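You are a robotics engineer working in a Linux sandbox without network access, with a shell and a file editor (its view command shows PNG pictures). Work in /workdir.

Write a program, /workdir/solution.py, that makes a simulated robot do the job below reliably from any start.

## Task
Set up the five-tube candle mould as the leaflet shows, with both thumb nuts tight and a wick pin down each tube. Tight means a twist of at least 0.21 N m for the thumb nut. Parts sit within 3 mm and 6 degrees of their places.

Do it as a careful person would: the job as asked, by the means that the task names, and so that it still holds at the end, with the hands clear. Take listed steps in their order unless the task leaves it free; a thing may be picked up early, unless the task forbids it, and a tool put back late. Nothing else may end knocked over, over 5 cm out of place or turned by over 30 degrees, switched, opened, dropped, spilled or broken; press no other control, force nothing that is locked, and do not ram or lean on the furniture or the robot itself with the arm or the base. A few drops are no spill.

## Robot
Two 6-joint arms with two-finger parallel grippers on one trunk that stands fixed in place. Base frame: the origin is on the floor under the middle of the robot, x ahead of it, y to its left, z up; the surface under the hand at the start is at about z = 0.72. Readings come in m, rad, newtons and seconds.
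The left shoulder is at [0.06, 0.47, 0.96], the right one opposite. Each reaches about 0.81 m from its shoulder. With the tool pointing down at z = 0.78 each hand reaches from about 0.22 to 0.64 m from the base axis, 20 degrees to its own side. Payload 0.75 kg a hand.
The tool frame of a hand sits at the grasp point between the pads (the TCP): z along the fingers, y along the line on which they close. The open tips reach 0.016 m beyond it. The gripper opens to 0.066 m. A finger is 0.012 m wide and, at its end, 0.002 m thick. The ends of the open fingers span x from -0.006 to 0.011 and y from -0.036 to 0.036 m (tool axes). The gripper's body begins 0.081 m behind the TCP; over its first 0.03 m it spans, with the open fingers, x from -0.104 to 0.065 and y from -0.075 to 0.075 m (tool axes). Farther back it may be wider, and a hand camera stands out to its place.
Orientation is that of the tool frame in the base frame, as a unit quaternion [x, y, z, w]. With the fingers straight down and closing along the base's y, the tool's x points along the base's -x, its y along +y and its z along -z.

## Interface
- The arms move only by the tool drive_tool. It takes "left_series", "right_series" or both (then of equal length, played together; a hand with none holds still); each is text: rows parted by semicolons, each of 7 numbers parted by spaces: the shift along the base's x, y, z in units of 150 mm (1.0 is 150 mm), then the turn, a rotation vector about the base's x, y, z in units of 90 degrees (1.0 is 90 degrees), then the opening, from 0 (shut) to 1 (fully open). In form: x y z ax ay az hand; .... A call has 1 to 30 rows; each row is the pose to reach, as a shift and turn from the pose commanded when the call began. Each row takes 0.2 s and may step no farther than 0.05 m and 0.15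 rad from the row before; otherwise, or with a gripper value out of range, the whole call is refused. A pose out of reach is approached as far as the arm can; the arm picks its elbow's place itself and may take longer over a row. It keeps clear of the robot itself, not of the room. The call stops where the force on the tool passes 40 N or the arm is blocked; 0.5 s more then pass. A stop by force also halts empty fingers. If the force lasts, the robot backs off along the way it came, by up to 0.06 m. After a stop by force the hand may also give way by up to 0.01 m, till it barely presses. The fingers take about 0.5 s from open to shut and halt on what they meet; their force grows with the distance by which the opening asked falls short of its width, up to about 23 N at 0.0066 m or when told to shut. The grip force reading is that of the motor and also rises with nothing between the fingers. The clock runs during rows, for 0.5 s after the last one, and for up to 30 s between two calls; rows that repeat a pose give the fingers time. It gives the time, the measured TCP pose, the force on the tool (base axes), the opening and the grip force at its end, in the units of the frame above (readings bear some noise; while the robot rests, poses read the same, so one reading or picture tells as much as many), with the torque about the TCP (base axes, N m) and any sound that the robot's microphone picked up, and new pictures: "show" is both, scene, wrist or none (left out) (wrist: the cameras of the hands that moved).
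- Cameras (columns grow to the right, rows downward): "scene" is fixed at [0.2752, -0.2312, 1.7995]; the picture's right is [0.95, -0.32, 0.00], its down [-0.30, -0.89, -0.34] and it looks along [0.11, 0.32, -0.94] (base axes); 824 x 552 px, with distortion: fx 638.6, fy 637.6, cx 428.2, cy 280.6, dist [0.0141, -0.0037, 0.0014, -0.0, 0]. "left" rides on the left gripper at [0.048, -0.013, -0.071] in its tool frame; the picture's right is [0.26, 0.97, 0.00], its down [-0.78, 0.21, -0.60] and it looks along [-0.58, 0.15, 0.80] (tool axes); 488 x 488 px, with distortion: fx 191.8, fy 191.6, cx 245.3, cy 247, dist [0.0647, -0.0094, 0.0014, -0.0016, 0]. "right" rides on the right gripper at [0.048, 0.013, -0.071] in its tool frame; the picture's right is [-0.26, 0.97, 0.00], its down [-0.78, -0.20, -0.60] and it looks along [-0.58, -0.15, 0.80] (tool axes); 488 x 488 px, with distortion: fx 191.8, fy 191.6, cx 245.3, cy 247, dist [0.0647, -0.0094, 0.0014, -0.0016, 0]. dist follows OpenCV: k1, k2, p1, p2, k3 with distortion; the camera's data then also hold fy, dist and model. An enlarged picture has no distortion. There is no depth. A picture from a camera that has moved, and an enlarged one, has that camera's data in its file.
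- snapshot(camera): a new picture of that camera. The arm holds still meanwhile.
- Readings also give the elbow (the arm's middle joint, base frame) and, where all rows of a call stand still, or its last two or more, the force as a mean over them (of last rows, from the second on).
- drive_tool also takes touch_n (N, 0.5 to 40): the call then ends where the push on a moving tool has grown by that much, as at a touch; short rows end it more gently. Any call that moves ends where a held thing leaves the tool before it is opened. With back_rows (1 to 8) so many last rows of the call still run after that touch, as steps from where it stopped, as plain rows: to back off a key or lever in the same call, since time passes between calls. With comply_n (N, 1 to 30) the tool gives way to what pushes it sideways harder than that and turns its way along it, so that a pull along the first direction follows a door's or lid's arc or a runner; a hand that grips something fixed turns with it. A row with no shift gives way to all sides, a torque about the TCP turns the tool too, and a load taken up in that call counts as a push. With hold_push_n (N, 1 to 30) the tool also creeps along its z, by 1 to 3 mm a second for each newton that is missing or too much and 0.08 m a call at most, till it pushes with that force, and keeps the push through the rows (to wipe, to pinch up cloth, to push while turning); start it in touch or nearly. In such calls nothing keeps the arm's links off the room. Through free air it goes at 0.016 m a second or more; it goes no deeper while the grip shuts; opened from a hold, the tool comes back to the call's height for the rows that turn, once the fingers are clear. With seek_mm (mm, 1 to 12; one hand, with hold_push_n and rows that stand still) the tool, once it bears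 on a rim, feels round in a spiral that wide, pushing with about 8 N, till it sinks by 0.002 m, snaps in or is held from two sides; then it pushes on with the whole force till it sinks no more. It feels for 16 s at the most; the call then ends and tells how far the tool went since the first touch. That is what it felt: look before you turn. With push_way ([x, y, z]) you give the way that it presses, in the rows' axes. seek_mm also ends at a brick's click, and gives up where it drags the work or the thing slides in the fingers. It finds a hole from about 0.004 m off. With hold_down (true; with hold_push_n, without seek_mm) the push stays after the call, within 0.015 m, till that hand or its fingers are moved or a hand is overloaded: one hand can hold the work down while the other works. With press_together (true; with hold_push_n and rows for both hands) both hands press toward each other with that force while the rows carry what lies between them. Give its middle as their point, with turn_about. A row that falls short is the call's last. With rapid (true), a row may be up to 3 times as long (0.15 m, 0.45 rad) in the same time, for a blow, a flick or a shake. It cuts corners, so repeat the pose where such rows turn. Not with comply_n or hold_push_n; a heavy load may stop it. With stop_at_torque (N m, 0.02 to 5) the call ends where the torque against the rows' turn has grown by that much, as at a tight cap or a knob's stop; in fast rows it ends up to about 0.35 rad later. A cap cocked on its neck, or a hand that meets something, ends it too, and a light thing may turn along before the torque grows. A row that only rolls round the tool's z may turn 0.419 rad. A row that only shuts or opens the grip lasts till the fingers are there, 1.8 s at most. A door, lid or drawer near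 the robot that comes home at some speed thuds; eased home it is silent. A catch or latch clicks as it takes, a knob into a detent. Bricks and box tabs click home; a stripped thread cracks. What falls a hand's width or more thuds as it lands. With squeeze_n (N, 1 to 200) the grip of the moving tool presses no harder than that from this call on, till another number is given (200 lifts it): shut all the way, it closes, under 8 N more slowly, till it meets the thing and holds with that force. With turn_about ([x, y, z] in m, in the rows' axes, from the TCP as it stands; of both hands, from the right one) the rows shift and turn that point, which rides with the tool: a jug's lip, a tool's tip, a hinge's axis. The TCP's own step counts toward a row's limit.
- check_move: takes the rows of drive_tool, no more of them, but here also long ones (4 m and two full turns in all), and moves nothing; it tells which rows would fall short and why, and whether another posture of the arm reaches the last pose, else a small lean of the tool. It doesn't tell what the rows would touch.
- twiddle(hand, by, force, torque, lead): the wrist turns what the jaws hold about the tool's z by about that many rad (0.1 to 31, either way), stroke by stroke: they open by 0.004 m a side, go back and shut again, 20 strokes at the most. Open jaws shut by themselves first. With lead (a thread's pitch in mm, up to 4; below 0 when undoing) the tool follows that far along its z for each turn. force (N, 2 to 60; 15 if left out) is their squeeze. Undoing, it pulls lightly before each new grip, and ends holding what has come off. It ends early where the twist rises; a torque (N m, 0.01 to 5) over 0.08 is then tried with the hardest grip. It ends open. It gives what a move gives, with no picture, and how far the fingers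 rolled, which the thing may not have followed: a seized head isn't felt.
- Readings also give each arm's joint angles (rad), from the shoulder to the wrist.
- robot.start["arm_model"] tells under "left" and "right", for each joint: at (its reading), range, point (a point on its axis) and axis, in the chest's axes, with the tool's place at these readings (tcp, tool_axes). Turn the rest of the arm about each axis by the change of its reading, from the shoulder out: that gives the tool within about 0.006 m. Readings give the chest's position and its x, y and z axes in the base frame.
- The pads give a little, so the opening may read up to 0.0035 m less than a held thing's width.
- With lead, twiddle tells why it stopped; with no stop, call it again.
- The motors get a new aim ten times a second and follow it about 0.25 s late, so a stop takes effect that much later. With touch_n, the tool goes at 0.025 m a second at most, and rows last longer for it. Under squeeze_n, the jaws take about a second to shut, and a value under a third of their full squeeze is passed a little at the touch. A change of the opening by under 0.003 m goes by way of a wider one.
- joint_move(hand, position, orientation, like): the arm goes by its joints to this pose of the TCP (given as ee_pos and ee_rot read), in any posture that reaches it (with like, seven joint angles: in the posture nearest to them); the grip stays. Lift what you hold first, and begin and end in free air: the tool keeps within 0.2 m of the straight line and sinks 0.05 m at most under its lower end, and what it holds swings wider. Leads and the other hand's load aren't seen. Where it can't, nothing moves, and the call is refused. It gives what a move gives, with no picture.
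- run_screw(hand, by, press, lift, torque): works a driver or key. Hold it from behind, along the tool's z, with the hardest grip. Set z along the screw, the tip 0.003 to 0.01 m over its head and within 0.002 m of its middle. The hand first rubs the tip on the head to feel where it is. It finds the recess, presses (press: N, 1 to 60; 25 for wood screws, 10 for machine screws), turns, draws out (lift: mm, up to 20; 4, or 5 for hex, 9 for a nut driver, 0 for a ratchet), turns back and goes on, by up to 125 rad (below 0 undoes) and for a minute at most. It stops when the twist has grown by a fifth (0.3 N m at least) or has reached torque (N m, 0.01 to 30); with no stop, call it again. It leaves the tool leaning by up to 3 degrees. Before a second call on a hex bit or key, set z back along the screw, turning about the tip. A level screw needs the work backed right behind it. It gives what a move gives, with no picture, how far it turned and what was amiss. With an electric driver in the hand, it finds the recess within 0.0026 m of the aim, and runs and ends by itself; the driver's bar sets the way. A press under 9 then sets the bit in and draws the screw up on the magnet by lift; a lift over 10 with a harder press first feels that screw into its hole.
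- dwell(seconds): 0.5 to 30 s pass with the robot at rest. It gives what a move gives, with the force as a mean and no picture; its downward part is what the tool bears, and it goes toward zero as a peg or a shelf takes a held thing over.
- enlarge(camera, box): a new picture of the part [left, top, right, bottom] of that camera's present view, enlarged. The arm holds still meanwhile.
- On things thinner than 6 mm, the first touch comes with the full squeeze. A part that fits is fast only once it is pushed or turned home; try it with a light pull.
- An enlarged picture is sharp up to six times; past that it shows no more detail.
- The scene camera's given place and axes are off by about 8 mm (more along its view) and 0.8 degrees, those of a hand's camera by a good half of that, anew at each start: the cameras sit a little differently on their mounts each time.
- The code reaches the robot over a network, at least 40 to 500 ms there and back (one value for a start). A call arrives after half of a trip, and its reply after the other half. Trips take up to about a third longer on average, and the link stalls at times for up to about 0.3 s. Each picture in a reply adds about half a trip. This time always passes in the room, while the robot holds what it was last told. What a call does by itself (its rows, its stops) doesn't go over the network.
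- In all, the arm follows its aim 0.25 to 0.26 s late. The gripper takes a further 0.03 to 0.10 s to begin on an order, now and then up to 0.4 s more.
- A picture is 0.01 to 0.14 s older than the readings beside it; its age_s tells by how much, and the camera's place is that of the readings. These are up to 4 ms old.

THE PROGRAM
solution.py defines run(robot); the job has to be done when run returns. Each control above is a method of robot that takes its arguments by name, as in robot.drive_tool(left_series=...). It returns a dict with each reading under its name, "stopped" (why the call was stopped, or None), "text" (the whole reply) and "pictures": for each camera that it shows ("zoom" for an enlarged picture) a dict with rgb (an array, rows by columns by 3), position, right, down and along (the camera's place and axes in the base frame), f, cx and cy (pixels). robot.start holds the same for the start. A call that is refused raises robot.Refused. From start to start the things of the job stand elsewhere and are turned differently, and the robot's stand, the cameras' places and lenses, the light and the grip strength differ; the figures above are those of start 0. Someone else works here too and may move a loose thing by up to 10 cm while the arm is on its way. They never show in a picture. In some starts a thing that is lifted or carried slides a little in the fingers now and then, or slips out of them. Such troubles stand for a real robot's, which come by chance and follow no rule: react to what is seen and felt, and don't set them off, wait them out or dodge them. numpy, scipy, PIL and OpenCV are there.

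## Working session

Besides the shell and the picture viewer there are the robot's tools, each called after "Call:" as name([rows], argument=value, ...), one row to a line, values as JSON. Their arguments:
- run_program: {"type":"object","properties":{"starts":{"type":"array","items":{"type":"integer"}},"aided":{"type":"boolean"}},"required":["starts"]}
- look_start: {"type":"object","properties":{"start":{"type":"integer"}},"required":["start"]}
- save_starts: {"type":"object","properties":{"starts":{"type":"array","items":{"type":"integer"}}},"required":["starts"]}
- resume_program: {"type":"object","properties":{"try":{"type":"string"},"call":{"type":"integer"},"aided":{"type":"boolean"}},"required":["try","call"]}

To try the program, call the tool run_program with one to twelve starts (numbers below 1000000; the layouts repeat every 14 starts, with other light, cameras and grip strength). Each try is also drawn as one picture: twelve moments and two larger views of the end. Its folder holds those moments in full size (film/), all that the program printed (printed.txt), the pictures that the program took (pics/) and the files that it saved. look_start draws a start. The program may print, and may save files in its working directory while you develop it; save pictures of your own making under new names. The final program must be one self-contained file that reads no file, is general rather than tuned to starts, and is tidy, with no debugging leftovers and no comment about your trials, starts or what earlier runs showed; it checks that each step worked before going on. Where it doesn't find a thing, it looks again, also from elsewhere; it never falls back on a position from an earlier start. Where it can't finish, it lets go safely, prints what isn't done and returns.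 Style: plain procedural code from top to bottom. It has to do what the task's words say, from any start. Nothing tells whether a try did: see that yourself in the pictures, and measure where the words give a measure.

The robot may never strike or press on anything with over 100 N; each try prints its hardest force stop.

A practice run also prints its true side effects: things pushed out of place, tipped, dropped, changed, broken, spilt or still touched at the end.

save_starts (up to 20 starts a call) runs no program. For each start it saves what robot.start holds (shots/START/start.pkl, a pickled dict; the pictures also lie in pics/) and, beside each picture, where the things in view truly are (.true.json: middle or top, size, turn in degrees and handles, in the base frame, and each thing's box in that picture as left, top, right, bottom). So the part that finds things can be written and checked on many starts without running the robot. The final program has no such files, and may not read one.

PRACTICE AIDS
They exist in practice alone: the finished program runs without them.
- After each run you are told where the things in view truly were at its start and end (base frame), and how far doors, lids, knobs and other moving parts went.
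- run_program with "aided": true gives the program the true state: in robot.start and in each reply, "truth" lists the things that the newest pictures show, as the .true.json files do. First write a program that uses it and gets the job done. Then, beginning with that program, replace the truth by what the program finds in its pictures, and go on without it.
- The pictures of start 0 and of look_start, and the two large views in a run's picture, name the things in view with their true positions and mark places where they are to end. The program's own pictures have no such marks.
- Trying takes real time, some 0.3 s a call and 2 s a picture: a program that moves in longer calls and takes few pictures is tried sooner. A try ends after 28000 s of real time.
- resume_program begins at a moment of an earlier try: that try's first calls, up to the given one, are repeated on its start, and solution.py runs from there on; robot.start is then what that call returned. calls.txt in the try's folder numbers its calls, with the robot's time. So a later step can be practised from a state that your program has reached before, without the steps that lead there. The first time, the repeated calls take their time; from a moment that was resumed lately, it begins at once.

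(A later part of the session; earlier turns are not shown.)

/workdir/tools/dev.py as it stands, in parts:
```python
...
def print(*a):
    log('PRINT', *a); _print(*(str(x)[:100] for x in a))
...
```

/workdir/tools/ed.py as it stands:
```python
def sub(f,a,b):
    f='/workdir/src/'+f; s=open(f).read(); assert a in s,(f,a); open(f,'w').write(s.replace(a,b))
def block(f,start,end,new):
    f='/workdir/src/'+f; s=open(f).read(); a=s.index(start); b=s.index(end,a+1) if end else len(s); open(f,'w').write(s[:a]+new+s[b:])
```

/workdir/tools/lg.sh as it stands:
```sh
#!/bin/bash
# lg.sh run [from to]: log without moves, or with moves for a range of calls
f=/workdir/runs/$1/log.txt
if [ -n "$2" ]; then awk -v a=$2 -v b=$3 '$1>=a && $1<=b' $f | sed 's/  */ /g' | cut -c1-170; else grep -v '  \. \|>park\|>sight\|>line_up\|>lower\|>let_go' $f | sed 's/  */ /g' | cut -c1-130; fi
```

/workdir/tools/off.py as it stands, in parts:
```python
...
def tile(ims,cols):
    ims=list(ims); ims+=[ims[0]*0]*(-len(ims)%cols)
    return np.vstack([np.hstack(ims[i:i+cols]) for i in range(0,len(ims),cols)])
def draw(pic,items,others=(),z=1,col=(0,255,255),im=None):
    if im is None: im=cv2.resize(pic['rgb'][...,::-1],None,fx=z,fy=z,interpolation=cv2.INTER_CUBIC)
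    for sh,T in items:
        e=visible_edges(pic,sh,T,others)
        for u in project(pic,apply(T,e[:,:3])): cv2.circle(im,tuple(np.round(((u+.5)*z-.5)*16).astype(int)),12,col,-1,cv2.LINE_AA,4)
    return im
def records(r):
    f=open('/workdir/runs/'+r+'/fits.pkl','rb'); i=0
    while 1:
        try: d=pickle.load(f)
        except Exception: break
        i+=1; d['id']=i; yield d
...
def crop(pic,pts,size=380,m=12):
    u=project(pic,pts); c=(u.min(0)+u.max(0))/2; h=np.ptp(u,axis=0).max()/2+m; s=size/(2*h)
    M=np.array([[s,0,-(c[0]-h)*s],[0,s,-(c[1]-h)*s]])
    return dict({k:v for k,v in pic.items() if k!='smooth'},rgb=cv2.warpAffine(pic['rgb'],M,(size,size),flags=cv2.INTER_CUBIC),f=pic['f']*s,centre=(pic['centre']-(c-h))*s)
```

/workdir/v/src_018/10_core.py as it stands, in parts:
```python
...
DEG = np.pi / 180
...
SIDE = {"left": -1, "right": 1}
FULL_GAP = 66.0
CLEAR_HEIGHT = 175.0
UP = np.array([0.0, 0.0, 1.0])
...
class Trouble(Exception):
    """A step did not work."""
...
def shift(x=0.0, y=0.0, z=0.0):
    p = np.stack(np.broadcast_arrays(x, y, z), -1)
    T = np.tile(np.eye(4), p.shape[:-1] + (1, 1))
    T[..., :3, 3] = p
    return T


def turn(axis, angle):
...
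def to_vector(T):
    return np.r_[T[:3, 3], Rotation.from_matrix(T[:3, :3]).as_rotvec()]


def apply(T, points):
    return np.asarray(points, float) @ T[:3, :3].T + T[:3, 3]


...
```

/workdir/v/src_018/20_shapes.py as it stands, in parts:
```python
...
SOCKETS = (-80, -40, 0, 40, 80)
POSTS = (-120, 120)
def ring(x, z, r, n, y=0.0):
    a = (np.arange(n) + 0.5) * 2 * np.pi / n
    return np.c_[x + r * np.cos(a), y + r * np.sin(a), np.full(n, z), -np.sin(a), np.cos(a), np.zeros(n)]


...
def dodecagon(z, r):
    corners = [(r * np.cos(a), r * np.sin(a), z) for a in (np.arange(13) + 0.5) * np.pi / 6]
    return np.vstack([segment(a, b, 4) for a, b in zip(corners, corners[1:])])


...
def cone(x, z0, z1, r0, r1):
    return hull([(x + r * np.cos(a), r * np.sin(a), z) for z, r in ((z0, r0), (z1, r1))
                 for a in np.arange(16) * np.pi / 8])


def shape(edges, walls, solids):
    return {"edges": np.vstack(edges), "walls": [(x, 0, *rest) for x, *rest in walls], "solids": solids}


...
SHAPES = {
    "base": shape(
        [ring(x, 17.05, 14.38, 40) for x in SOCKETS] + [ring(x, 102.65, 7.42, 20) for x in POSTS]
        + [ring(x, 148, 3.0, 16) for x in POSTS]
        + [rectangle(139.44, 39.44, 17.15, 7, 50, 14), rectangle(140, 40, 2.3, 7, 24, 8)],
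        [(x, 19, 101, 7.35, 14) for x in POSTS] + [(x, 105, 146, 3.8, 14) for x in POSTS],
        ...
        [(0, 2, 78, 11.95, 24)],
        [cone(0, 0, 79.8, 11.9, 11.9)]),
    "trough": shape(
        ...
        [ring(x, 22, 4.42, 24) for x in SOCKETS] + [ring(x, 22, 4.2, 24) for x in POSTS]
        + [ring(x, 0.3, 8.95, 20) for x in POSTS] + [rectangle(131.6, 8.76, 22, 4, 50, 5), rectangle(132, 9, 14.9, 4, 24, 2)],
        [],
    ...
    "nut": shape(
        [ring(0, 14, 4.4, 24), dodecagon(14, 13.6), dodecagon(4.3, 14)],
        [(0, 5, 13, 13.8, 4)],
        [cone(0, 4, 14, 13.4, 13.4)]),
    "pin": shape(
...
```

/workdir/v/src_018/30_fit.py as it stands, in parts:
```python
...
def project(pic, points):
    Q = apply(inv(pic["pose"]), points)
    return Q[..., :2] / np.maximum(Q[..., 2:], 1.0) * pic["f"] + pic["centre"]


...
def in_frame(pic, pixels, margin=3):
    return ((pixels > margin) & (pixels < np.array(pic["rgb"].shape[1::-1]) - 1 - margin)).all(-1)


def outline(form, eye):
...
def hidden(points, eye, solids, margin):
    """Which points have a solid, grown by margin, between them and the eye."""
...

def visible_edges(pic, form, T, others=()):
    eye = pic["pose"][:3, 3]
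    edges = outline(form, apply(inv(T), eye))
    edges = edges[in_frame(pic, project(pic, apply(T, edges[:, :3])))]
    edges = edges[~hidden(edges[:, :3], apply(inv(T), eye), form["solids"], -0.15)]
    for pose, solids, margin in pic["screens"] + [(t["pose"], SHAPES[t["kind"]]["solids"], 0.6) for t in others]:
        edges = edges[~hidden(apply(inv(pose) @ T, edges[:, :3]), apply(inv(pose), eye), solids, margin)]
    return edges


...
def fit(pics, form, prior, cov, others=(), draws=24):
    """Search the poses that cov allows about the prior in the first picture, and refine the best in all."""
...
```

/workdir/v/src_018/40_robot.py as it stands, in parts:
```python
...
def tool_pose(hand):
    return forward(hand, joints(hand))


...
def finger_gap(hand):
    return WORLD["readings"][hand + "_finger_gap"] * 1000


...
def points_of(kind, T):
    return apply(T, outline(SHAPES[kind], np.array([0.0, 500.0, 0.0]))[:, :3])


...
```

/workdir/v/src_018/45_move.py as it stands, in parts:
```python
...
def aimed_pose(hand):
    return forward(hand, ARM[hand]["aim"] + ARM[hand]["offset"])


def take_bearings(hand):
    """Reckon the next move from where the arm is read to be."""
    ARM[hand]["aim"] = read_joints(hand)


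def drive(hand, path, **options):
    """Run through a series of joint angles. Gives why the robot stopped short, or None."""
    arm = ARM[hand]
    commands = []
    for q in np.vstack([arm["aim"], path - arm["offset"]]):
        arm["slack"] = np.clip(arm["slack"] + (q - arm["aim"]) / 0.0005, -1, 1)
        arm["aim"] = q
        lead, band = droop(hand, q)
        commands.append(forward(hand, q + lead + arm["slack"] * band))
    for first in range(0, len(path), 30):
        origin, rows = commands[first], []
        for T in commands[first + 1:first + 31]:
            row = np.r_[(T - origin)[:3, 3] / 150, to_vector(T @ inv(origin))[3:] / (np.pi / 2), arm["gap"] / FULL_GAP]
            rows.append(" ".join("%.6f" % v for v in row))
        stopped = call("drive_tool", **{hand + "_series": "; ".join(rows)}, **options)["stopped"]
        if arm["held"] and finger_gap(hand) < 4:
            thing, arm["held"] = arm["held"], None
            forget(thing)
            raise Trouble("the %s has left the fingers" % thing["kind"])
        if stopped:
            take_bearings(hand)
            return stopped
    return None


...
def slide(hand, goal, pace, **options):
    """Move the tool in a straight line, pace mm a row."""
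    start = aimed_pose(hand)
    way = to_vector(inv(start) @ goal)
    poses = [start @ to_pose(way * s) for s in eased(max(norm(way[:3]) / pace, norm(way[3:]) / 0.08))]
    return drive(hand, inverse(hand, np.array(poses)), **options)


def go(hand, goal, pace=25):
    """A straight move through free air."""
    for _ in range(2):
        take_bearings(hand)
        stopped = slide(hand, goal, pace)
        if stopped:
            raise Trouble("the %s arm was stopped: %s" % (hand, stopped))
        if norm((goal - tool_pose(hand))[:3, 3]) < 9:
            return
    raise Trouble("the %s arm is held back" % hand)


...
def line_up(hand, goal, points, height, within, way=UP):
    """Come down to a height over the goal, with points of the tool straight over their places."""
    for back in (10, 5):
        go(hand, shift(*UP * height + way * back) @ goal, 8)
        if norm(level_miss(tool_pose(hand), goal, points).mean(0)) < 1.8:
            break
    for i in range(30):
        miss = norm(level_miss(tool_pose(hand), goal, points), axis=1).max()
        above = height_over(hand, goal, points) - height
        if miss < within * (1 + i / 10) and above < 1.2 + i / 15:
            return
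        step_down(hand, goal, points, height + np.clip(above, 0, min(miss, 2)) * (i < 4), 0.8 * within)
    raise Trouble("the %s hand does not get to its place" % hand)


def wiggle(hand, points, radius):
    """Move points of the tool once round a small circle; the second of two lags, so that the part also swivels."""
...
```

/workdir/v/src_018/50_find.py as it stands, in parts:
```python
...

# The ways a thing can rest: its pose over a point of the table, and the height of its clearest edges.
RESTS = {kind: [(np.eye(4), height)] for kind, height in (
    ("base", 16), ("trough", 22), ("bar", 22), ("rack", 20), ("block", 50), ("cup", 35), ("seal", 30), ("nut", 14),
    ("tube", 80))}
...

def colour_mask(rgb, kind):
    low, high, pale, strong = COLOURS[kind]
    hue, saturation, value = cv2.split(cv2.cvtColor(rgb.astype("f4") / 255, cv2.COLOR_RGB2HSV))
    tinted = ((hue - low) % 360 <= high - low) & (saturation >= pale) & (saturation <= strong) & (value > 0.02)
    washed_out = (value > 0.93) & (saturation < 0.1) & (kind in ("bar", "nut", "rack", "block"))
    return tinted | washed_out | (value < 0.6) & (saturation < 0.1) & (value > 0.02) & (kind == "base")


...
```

View /workdir/v/a.png

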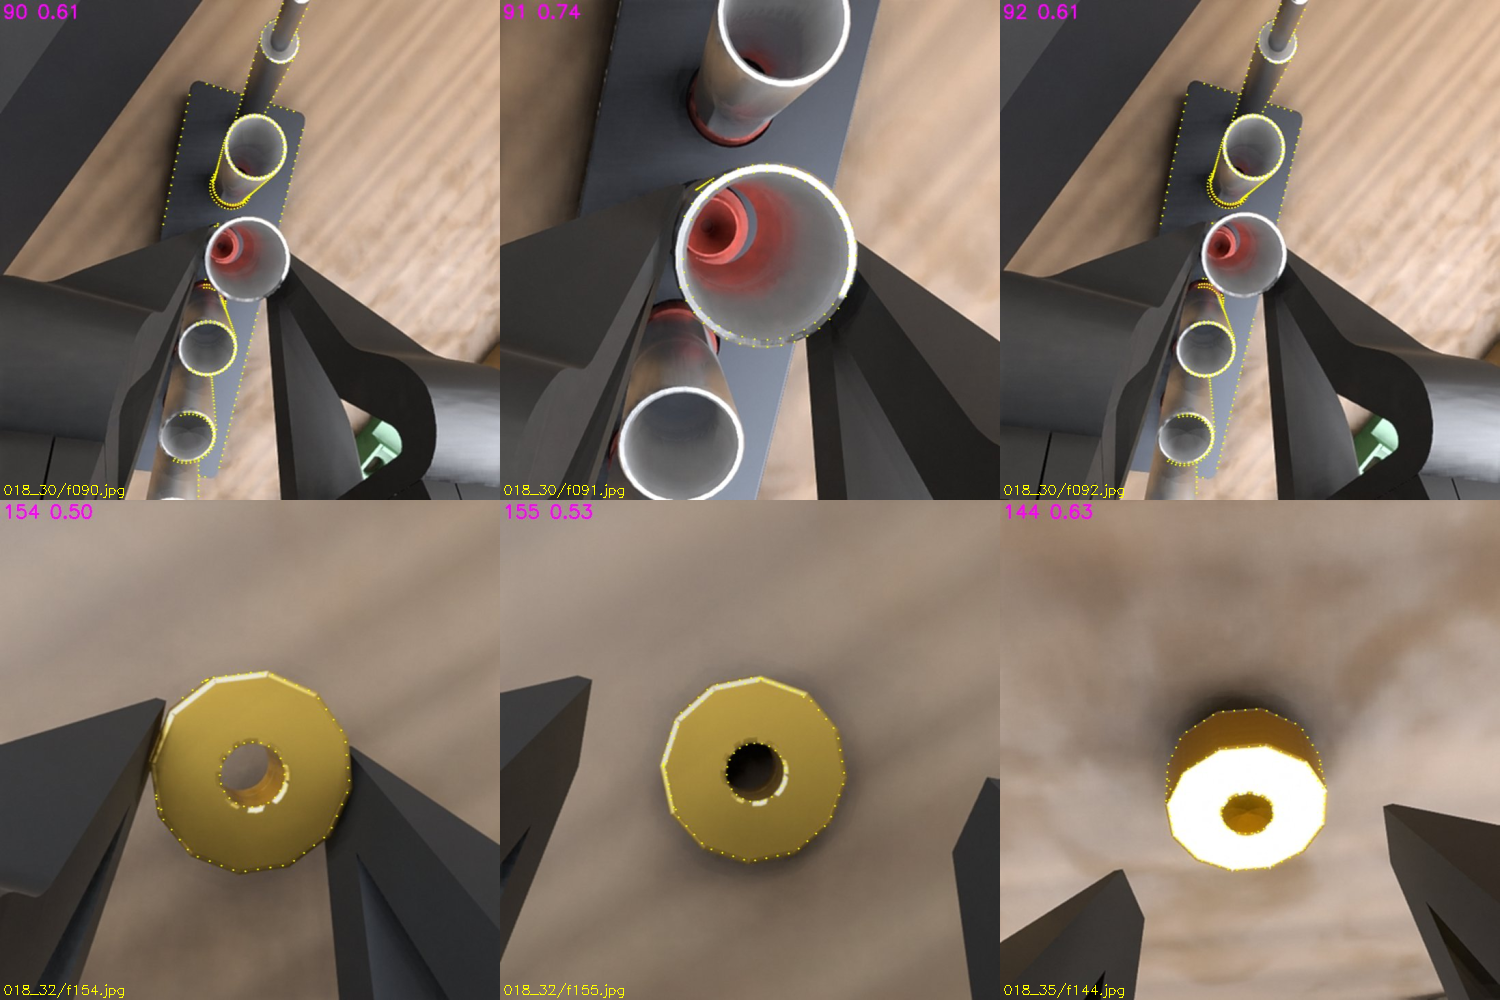

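```bash
cd /workdir; cat tools/slides.py; python tools/slides.py 018 | cut -c1-160 | head -50
```

```text
import re,glob,sys,numpy as np
for f in sorted(glob.glob('runs/%s*/log.txt'%sys.argv[1])):
    kind=None;prev='';out=[];n=0;ff=[]
    for l in open(f):
        m=re.search(r'>take \w+ (\w+)@',l)
        if m: kind=m[1]; k=0; n+=1
        m=re.search(r'g 2\d\.\d f (\d\d)',l)
        if m: ff.append(int(m[1]))
        m=re.search(r'fit (f\d+) score (\S+) n \d+ d \[(.*)\]',l)
        if m and '>sight_held' in prev:
            d=np.array(m[3].split(),float); k+=1
            if abs(d[2])>1.5 or abs(d[3:5]).max()>2 or float(m[2])<.45: out.append('%s %s#%d %s %s %s'%(l.split()[0],kind,k,m[1],m[2],d.tolist()))
        prev=l
    print(f[5:16],'takes',n,'force',np.median(ff) if ff else 0,*out,sep='\n    ' if 0 else ' | ')
018_start28 | takes | 16 | force | 33.0 | 265 trough#1 f060 0.66 [1.0, -0.9, -1.2, -1.8, -3.1, 0.8]
018_start29 | takes | 20 | force | 22.0 | 373 tube#1 f084 0.19 [-1.7, -2.3, -2.1, -1.0, 0.5, 0.0] | 509 bar#2 f107 0.64 [-0.0, -0.0, -2.4, -0.1, 0.2, -0.2] | 55
018_start30 | takes | 35 | force | 33.0 | 361 tube#1 f088 0.80 [0.5, -0.0, 2.1, 0.1, 0.1, -0.0] | 1050 pin#1 f195 0.41 [-3.2, -6.1, 0.3, -2.7, 1.1, -0.0] | 1298
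018_start31 | takes | 22 | force | 32.0 | 337 tube#1 f077 0.67 [-2.4, 2.1, 3.2, 0.6, -0.0, 0.0] | 465 trough#3 f103 0.64 [-0.1, -0.6, -2.8, -1.5, 0.3, -0.4] | 7
018_start32 | takes | 21 | force | 33.0 | 528 nut#3 f115 0.62 [0.0, 0.2, 0.5, 1.7, -2.1, -0.0] | 745 nut#1 f154 0.50 [-0.1, 0.1, 2.0, 1.2, 1.2, -0.0] | 775 nut#
018_start33 | takes | 22 | force | 23.0 | 579 nut#2 f114 0.58 [0.4, -0.1, 1.8, -2.2, 1.6, 0.3] | 760 pin#1 f150 0.79 [1.2, 2.1, 2.3, 0.7, -0.6, 0.0] | 1074 pin#
018_start34 | takes | 22 | force | 27.0 | 571 nut#2 f114 0.65 [0.5, -0.1, -0.3, -1.0, -3.3, -0.0] | 1180 pin#2 f211 0.77 [1.1, -3.0, 2.2, -1.9, -0.1, -0.0]
018_start35 | takes | 21 | force | 33.0 | 212 seal#3 f055 0.68 [0.2, -0.3, -1.7, -0.8, -0.0, 0.0] | 1112 pin#1 f197 0.67 [-5.8, -2.3, 1.1, -1.5, 3.8, -0.0]
018_start36 | takes | 22 | force | 33.0 | 492 tube#2 f102 0.67 [2.5, -0.3, -1.6, -0.4, -2.4, -0.0] | 1040 pin#1 f186 0.57 [-0.4, -0.8, 1.6, -0.8, 0.7, -0.0] | 1
018_start37 | takes | 21 | force | 26.0 | 577 nut#3 f114 0.59 [0.2, 0.0, 0.3, 0.4, -3.1, -0.1] | 1027 pin#1 f184 0.52 [-5.1, -0.6, -0.4, -0.5, 2.7, -0.1] | 1171
018_start38 | takes | 22 | force | 32.0 | 339 tube#1 f078 0.79 [-0.9, 0.5, 4.2, 0.1, -0.1, 0.0] | 914 pin#1 f177 0.71 [-0.2, -0.0, 2.1, 0.1, 0.3, 0.0] | 1049 pi
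018_start39 | takes | 20 | force | 33.0 | 938 pin#1 f175 0.65 [-5.1, -1.6, -1.8, -0.8, 1.9, -0.0] | 1039 pin#2 f190 0.66 [0.7, -0.2, -2.3, -0.2, -0.3, -0.0]
```

```bash
cd /workdir && tools/lg.sh 018_start29 366 377 | cut -c1-135; python tools/slides.py 018 | grep "start29\|start31\|start32" | tr '|' '\n' | cut -c1-80; python tools/slides.py 017 | cut -c1-330
```

```text
 366 642.7 . dr l [286.8 286.6 823.8] e [-1.1 -0.2 -0.6] [0.1 0. 0.1] F [1. 0. 3.] Mz 0.07 g 38.3 f 0 
 367 642.7 fit f083 score 0.60 n 149 d [ 0.2 0. 0.1 0. -0. 0. ]
 367 642.7 >line_up left [288. 286.9 792.6]/8 ([ 3. 0. 10.]) 0 1.00 [ 0. -0. 1.]
 368 644.8 . dr l [288.2 286.4 802.3] e [ 0.1 -0.4 -0.2] [-0.1 0.2 0. ] F [ 1. -1. 3.] Mz 0.0 g 38.3 f 0 
 369 646.6 . dr l [289.2 286.4 793.1] e [1. 0. 0.1] [ 0.1 -0.2 0.1] F [ 0. -1. 4.] Mz -0.02 g 38.3 f 0 
 370 647.5 . dr l [288.8 287. 792.9] e [ 0.5 0.2 -0.1] [ 0. -0.1 -0.2] F [ 0. -2. 3.] Mz -0.19 g 38.3 f 0 
 371 648.8 . dr l [287.3 288.2 792.7] e [-0.9 1.4 -0.3] [ 0.3 0.2 -0. ] F [ 2. -0. 2.] Mz -0.1 g 22.7 f 22 
 372 650.7 . dr l [287.1 287.1 815.8] e [-1. 0.3 -1.8] [-0.1 0.3 -0.2] F [-1. 1. -6.] Mz 0.03 g 22.3 f 22 
 372 650.7 >sight_held left
 373 650.7 fit f084 score 0.19 n 123 d [-1.7 -2.3 -2.1 -1. 0.5 0. ]
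 373 650.7 fit f085 score 0.64 n 124 d [ -0.6 0.1 -10.5 0.6 -0. 0. ]
 373 650.7 >set_in left -40
 374 654.1 . dr l [285.2 287.7 976.5] e [-1.9 0.6 -1.5] [-0.1 -0.1 -0.3] F [ 0. 1. -6.] Mz 0.08 g 22.3 f 22 
 375 658.9 . dr l [338.6 -31.1 979.1] e [0.9 0.2 1.2] [0.2 0. 0.3] F [-9. 17. -6.] Mz 0.11 g 22.3 f 22 
 375 658.9 >sight_held left
 376 658.9 fit f086 score 0.61 n 122 d [-0.1 -0.2 0. -0.1 -0.1 -0. ]
 376 658.9 >sight_seat left -40 [337.8 -31.3 831.2]/8
 377 661.7 . dr l [336.9 -33.6 867.4] e [-0.8 -1.7 2.2] [-0.3 -0.3 -0.3] F [ 2. -2. 3.] Mz -0.09 g 22.3 f 22 
 377 661.7 >sight_mould left [335.9 -29.1 759.8]/0
018_start29 
 takes 
 20 
 force 
 22.0 
 373 tube#1 f084 0.19 [-1.7, -2.3, -2.1, -1.0, 0.5, 0.0] 
 509 bar#2 f107 0.64 [-0.0, -0.0, -2.4, -0.1, 0.2, -0.2] 
 552 nut#1 f113 0.82 [1.7, 0.4, 1.8, -0.2, 0.4, 0.2] 
 1034 pin#1 f193 0.72 [-2.9, -2.9, 1.6, -1.7, 2.0, 0.0] 
 1174 pin#1 f214 0.65 [-4.2, -1.8, -0.3, -1.3, 2.5, -0.0]
018_start31 
 takes 
 22 
 force 
 32.0 
 337 tube#1 f077 0.67 [-2.4, 2.1, 3.2, 0.6, -0.0, 0.0] 
 465 trough#3 f103 0.64 [-0.1, -0.6, -2.8, -1.5, 0.3, -0.4] 
 793 nut#4 f154 0.59 [-0.0, 0.5, -0.3, 6.7, 0.9, -0.0] 
 1033 pin#1 f187 0.67 [0.1, -0.2, 2.8, -0.4, 0.7, -0.0]
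018_start32 
 takes 
 21 
 force 
 33.0 
 528 nut#3 f115 0.62 [0.0, 0.2, 0.5, 1.7, -2.1, -0.0] 
 745 nut#1 f154 0.50 [-0.1, 0.1, 2.0, 1.2, 1.2, -0.0] 
 775 nut#2 f158 0.59 [0.3, -0.2, 1.8, -0.5, -0.1, -0.1] 
 997 pin#2 f194 0.75 [0.9, -1.5, 1.9, -0.9, -0.5, -0.0] 
 1043 pin#1 f200 0.66 [0.6, -4.7, 0.7, -2.2, -0.1, -0.1] 
 1098 pin#1 f207 0.71 [-3.6, -0.6, 1.9, -0.2, 1.8, -0.0] 
 1148 pin#1 f214 0.73 [-2.7, -2.0, 2.2, -1.0, 1.5, -0.0] 
 1195 pin#1 f221 0.73 [-2.8, -1.7, 2.5, -0.8, 1.7, -0.0]
017_start28 | takes | 2 | force | 33.0
017_start29 | takes | 13 | force | 22.0 | 169 seal#1 f045 0.60 [-0.2, -0.1, -2.4, 0.2, -0.0, -0.0] | 237 bar#1 f059 0.58 [0.6, 0.1, 2.3, -1.4, 0.2, 0.2]
017_start30 | takes | 15 | force | 33.0
017_start31 | takes | 18 | force | 32.0 | 402 tube#1 f085 0.65 [-3.0, 2.1, 3.0, 0.5, 0.6, 0.0] | 512 tube#4 f106 0.58 [4.3, 4.7, 0.5, 4.2, -3.9, -0.0] | 821 nut#4 f158 0.64 [0.2, -0.1, -0.1, 3.3, 0.7, -0.2]
017_start32 | takes | 16 | force | 33.0 | 367 tube#2 f090 0.70 [-0.2, 0.5, -2.7, 0.5, 0.1, -0.0]
017_start34 | takes | 16 | force | 27.0
017_start35 | takes | 6 | force | 33.0
017_start36 | takes | 8 | force | 33.0 | 152 seal#2 f039 0.75 [-0.6, 0.3, -2.5, -0.1, 0.3, -0.0] | 218 seal#2 f053 0.67 [-0.0, -0.0, -1.6, 0.1, 0.2, -0.0]
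017_start37 | takes | 7 | force | 26.0 | 98 seal#4 f029 0.74 [-1.9, 1.6, 0.4, 4.8, 5.5, 0.0]
017_start38 | takes | 4 | force | 32.0
017_start40 | takes | 4 | force | 33.0
017_start41 | takes | 7 | force | 33.0
```

```bash
cd /workdir
python - <<'E'
import sys; sys.path.insert(0,'tools')
from ed import *
# --- moving
sub('45_move.py','''    for _ in range(2):
        take_bearings(hand)
        stopped = slide(hand, goal, pace)
        if stopped:
            raise Trouble("the %s arm was stopped: %s" % (hand, stopped))
        if norm((goal - tool_pose(hand))[:3, 3]) < 9:
''','''    for near_enough in (9, 18):
        take_bearings(hand)
        stopped = slide(hand, goal, pace)
        if stopped:
            raise Trouble("the %s arm was stopped: %s" % (hand, stopped))
        if norm((goal - tool_pose(hand))[:3, 3]) < near_enough:
''')
sub('45_move.py','''            break
    for i in range(30):
''','''            break
    bent = 0.0
    for i in range(30):
''')
sub('45_move.py','''(i < 4), 0.8 * within)
''','''(i < 4), 0.8 * within)
        bent = max(bent + (tool_pose(hand) - aimed_pose(hand))[2, 3] - 1, 0)
        if bent > 9:
            break
''')
sub('45_move.py','''finger_gap(hand) < 4:''','''finger_gap(hand) < EMPTY_GAP:''')
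sub('10_core.py','''FULL_GAP = 66.0
''','''FULL_GAP, EMPTY_GAP = 66.0, 1.0
''')
# --- tube bore
sub('20_shapes.py','''def shape(edges, walls, solids):
    return {"edges": np.vstack(edges), "walls": [(x, 0, *rest) for x, *rest in walls], "solids": solids}
''','''def shape(edges, walls, solids, **more):
    return dict(more, edges=np.vstack(edges), walls=[(x, 0, *rest) for x, *rest in walls], solids=solids)
''')
sub('20_shapes.py','''        [cone(0, 0, 79.8, 11.9, 11.9)]),''','''        [cone(0, 0, 79.8, 11.9, 11.9)],
        bore=(ring(0, 0.2, 10.55, 40), 80, 10.2)),''')
sub('30_fit.py','''def visible_edges(pic, form, T, others=()):
    eye = pic["pose"][:3, 3]
    edges = outline(form, apply(inv(T), eye))
    edges = edges[in_frame(pic, project(pic, apply(T, edges[:, :3])))]
    edges = edges[~hidden(edges[:, :3], apply(inv(T), eye), form["solids"], -0.15)]
''','''def through_bore(form, eye):
    """What the eye sees of the far end of a hollow shape."""
    edges, top, radius = form.get("bore", (np.zeros((0, 6)), 1, 0))
    return edges[norm(edges[:, :2] + (eye[:2] - edges[:, :2]) * top / max(eye[2], 1), axis=1) < radius]


def visible_edges(pic, form, T, others=()):
    eye = pic["pose"][:3, 3]
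    local_eye = apply(inv(T), eye)
    edges = outline(form, local_eye)
    edges = np.vstack([edges[~hidden(edges[:, :3], local_eye, form["solids"], -0.15)], through_bore(form, local_eye)])
    edges = edges[in_frame(pic, project(pic, apply(T, edges[:, :3])))]
''')
E
cat > /tmp/a.py <<'E'
exec(open('/workdir/tools/off.py').read())
ims=[]
for d in records('018_start30'):
    if d['id'] in (86,87,88,89,91,93,95,96):
        k='tube'; r=fit([d['pic']],SHAPES[k],d['prior'],d['cov'],d['others']); T=r['pose']
        print(d['id'],'%.2f %.2f'%(d['result']['score'],r['score']),r['count'],to_vector(inv(d['result']['pose'])@T)*[1,1,1,57,57,57])
        p=crop(d['pic'],points_of(k,T)); ims.append(draw(p,[(SHAPES[k],T)],d['others']))
    if d['id']>96: break
cv2.imwrite('/workdir/v/a.png',tile(ims,4))
E
python /tmp/a.py
```

```text
86 0.59 0.53 164 [ 0.01  0.04  0.03  0.02 -0.01 -0.  ]
87 0.51 0.45 164 [ 0.01  0.03  0.02  0.01 -0.   -0.  ]
88 0.80 0.76 120 [ 0.23 -0.2  -0.05 -0.14 -0.17  0.03]
89 0.72 0.70 123 [ 2.45  0.09 -0.01  0.07 -1.77 -0.03]
91 0.74 0.69 123 [ 2.66  0.16  0.08  0.11 -1.93  0.  ]
93 0.75 0.69 123 [ 3.16  0.39  0.1   0.27 -2.29 -0.  ]
95 0.76 0.70 121 [ 2.1   0.51  0.03  0.37 -1.52 -0.  ]
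96 0.64 0.69 123 [ 3.69  0.09 -0.01  0.07 -2.66  0.08]
```

View /workdir/v/a.png

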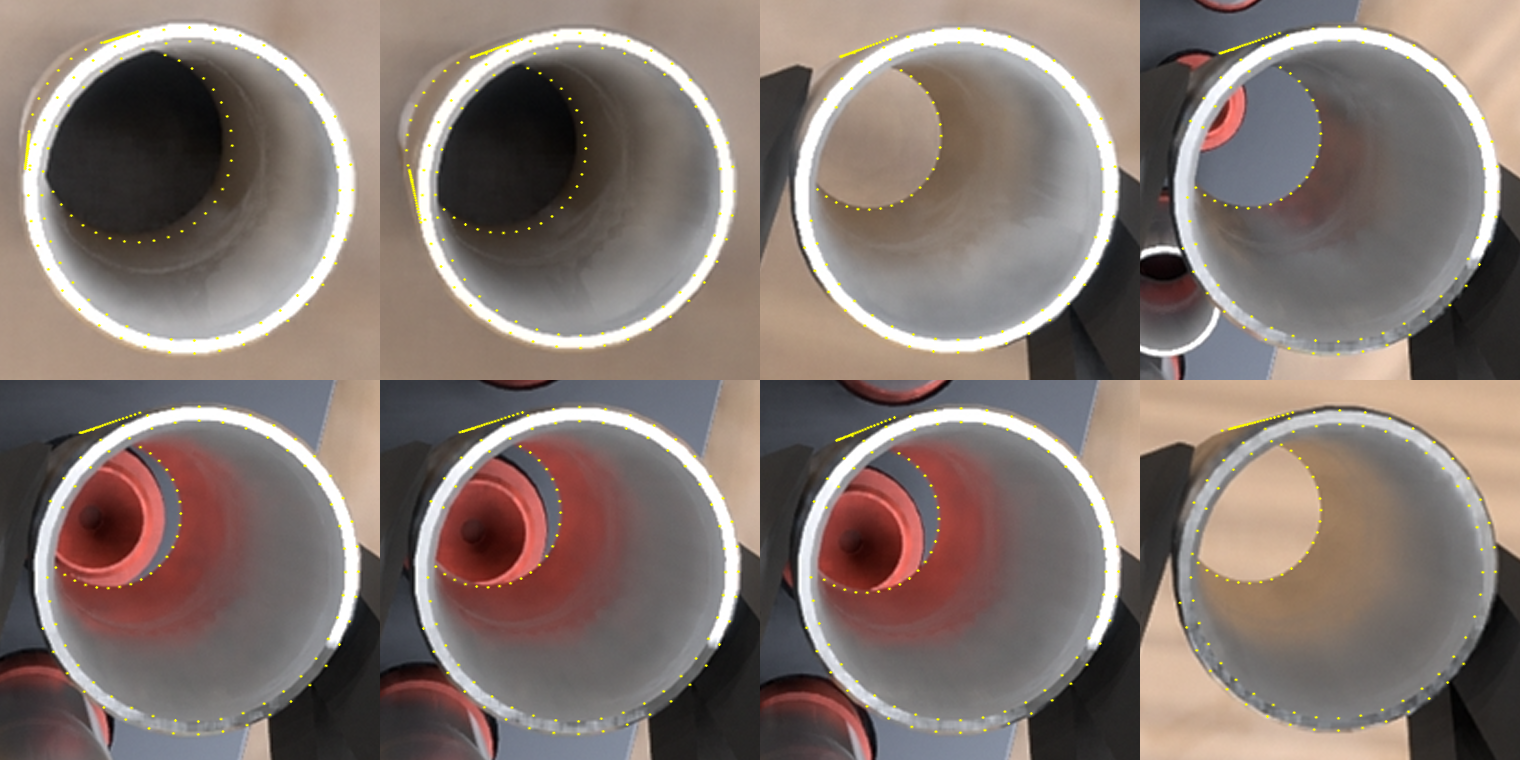

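```bash
cd /workdir && python - <<'E'
import sys; sys.path.insert(0,'tools')
from ed import *
sub('20_shapes.py','''        + [ring(x, 0.3, 8.95, 20) for x in POSTS] + [rectangle''','''        + [ring(x, 0.3, 8.95, 20) for x in POSTS] + [ring(x, 0, 4.2, 16) for x in POSTS]
        + [ring(x, 14, 2.2, 12) for x in SOCKETS] + [rectangle''')
sub('20_shapes.py','''dodecagon(4.3, 14)],
        [(0, 5, 13, 13.8, 4)],
        [cone(0, 4, 14, 13.4, 13.4)]),''','''dodecagon(4.3, 14), ring(0, 0, 4.4, 16), ring(0, 0, 7, 24)],
        [(0, 5, 13, 13.8, 4)],
        [cone(0, 4, 14, 13.4, 13.4), cone(0, 0, 5, 7, 7)]),''')
block('50_find.py','# The ways a thing can rest','def colour_mask','''# The ways a thing can rest, upright first: its pose over a point of the table, the height of its clearest
# edges and, where it has fallen over, its points (x, z) by which it can be picked up.
LYING, ON_SIDE, UPSIDE_DOWN = turn("y", 90 * DEG), turn("x", 90 * DEG), turn("x", 180 * DEG)
RESTS = {kind: [(np.eye(4), height, [])] for kind, height in (
    ("base", 16), ("trough", 22), ("bar", 22), ("rack", 20), ("block", 50), ("cup", 35), ("seal", 30), ("nut", 14),
    ("tube", 80))}
RESTS["pin"] = [(shift(z=4), 126, []), (shift(-62, 0, 1) @ turn("y", 87 * DEG), 6, [(0, 40), (0, 55), (0, 70), (0, 85)])]
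RESTS["tube"] += [(shift(-40, 0, 12) @ LYING, 12, [(0, 8), (0, 20)])]
RESTS["seal"] += [(shift(-14, 0, 13) @ LYING, 13, [(0, 4)]), (shift(z=30) @ UPSIDE_DOWN, 29, [(0, 3)])]
RESTS["nut"] += [(shift(z=14) @ UPSIDE_DOWN, 12, [(0, 6)])]
RESTS["trough"] += [(shift(z=22) @ UPSIDE_DOWN, 21, [(x, 7) for x in (-45, -20, 20, 45)])]
RESTS["bar"] += [(shift(0, 18, 9) @ ON_SIDE, 15, [(x, 18) for x in (-80, -60, -40, -20, 20, 40, 60, 80)]),
                 (shift(z=22) @ UPSIDE_DOWN, 8, [(x, 15) for x in (-80, -60, -40, -20, 20, 40, 60, 80)])]


''')
E
ls runs/018_start38/o*.jpg runs/018_start30/o*.jpg | tr '\n' ' '; ls runs/017_start29/o* runs/017_start35/o* 2>&1 | tail -4; ls runs/018_start38/pics | tail -3; ls runs/017_start35/pics | tail -3
cat > /tmp/a.py <<'E'
exec(open('/workdir/tools/off.py').read())
ims=[]
for r,pts in (('018_start38',[(509,73),(458,-188),(204,17)]),('018_start30',[(392,194)])):
    pic,things,table=pickle.load(open(sorted(glob.glob('/workdir/runs/%s/o*.pkl'%r))[-1],'rb'))
    for p in pts: ims.append(crop(pic,np.array([[p[0]+a,p[1]+b,730] for a in(-70,70) for b in(-70,70)]))['rgb'][...,::-1])
cv2.imwrite('/workdir/v/a.png',tile(ims,4))
E
python /tmp/a.py
```

```text
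runs/018_start30/o0061.jpg runs/018_start30/o0229.jpg runs/018_start30/o0425.jpg runs/018_start30/o0475.jpg runs/018_start30/o0518.jpg runs/018_start30/o0566.jpg runs/018_start30/o0977.jpg runs/018_start30/o1048.jpg runs/018_start30/o1069.jpg runs/018_start30/o1445.jpg runs/018_start30/o1458.jpg runs/018_start30/o1471.jpg runs/018_start30/o1484.jpg runs/018_start30/o1497.jpg runs/018_start30/o1510.jpg runs/018_start30/o1523.jpg runs/018_start30/o1537.jpg runs/018_start30/o1550.jpg runs/018_start30/o1563.jpg runs/018_start30/o1576.jpg runs/018_start38/o0059.jpg runs/018_start38/o0230.jpg runs/018_start38/o0435.jpg runs/018_start38/o0479.jpg runs/018_start38/o0524.jpg runs/018_start38/o0900.jpg runs/018_start38/o0958.jpg runs/018_start38/o0970.jpg runs/018_start38/o1059.jpg runs/018_start38/o1070.jpg runs/018_start38/o1148.jpg runs/018_start38/o1232.jpg runs/018_start38/o1243.jpg runs/018_start38/o1254.jpg runs/018_start38/o1265.jpg runs/018_start38/o1276.jpg runs/018_start38/o1287.jpg ls: cannot access 'runs/017_start29/o*': No such file or directory
ls: cannot access 'runs/017_start35/o*': No such file or directory
977_zoom.png
979_zoom.json
979_zoom.png
306_zoom.png
312_zoom.json
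312_zoom.png
```

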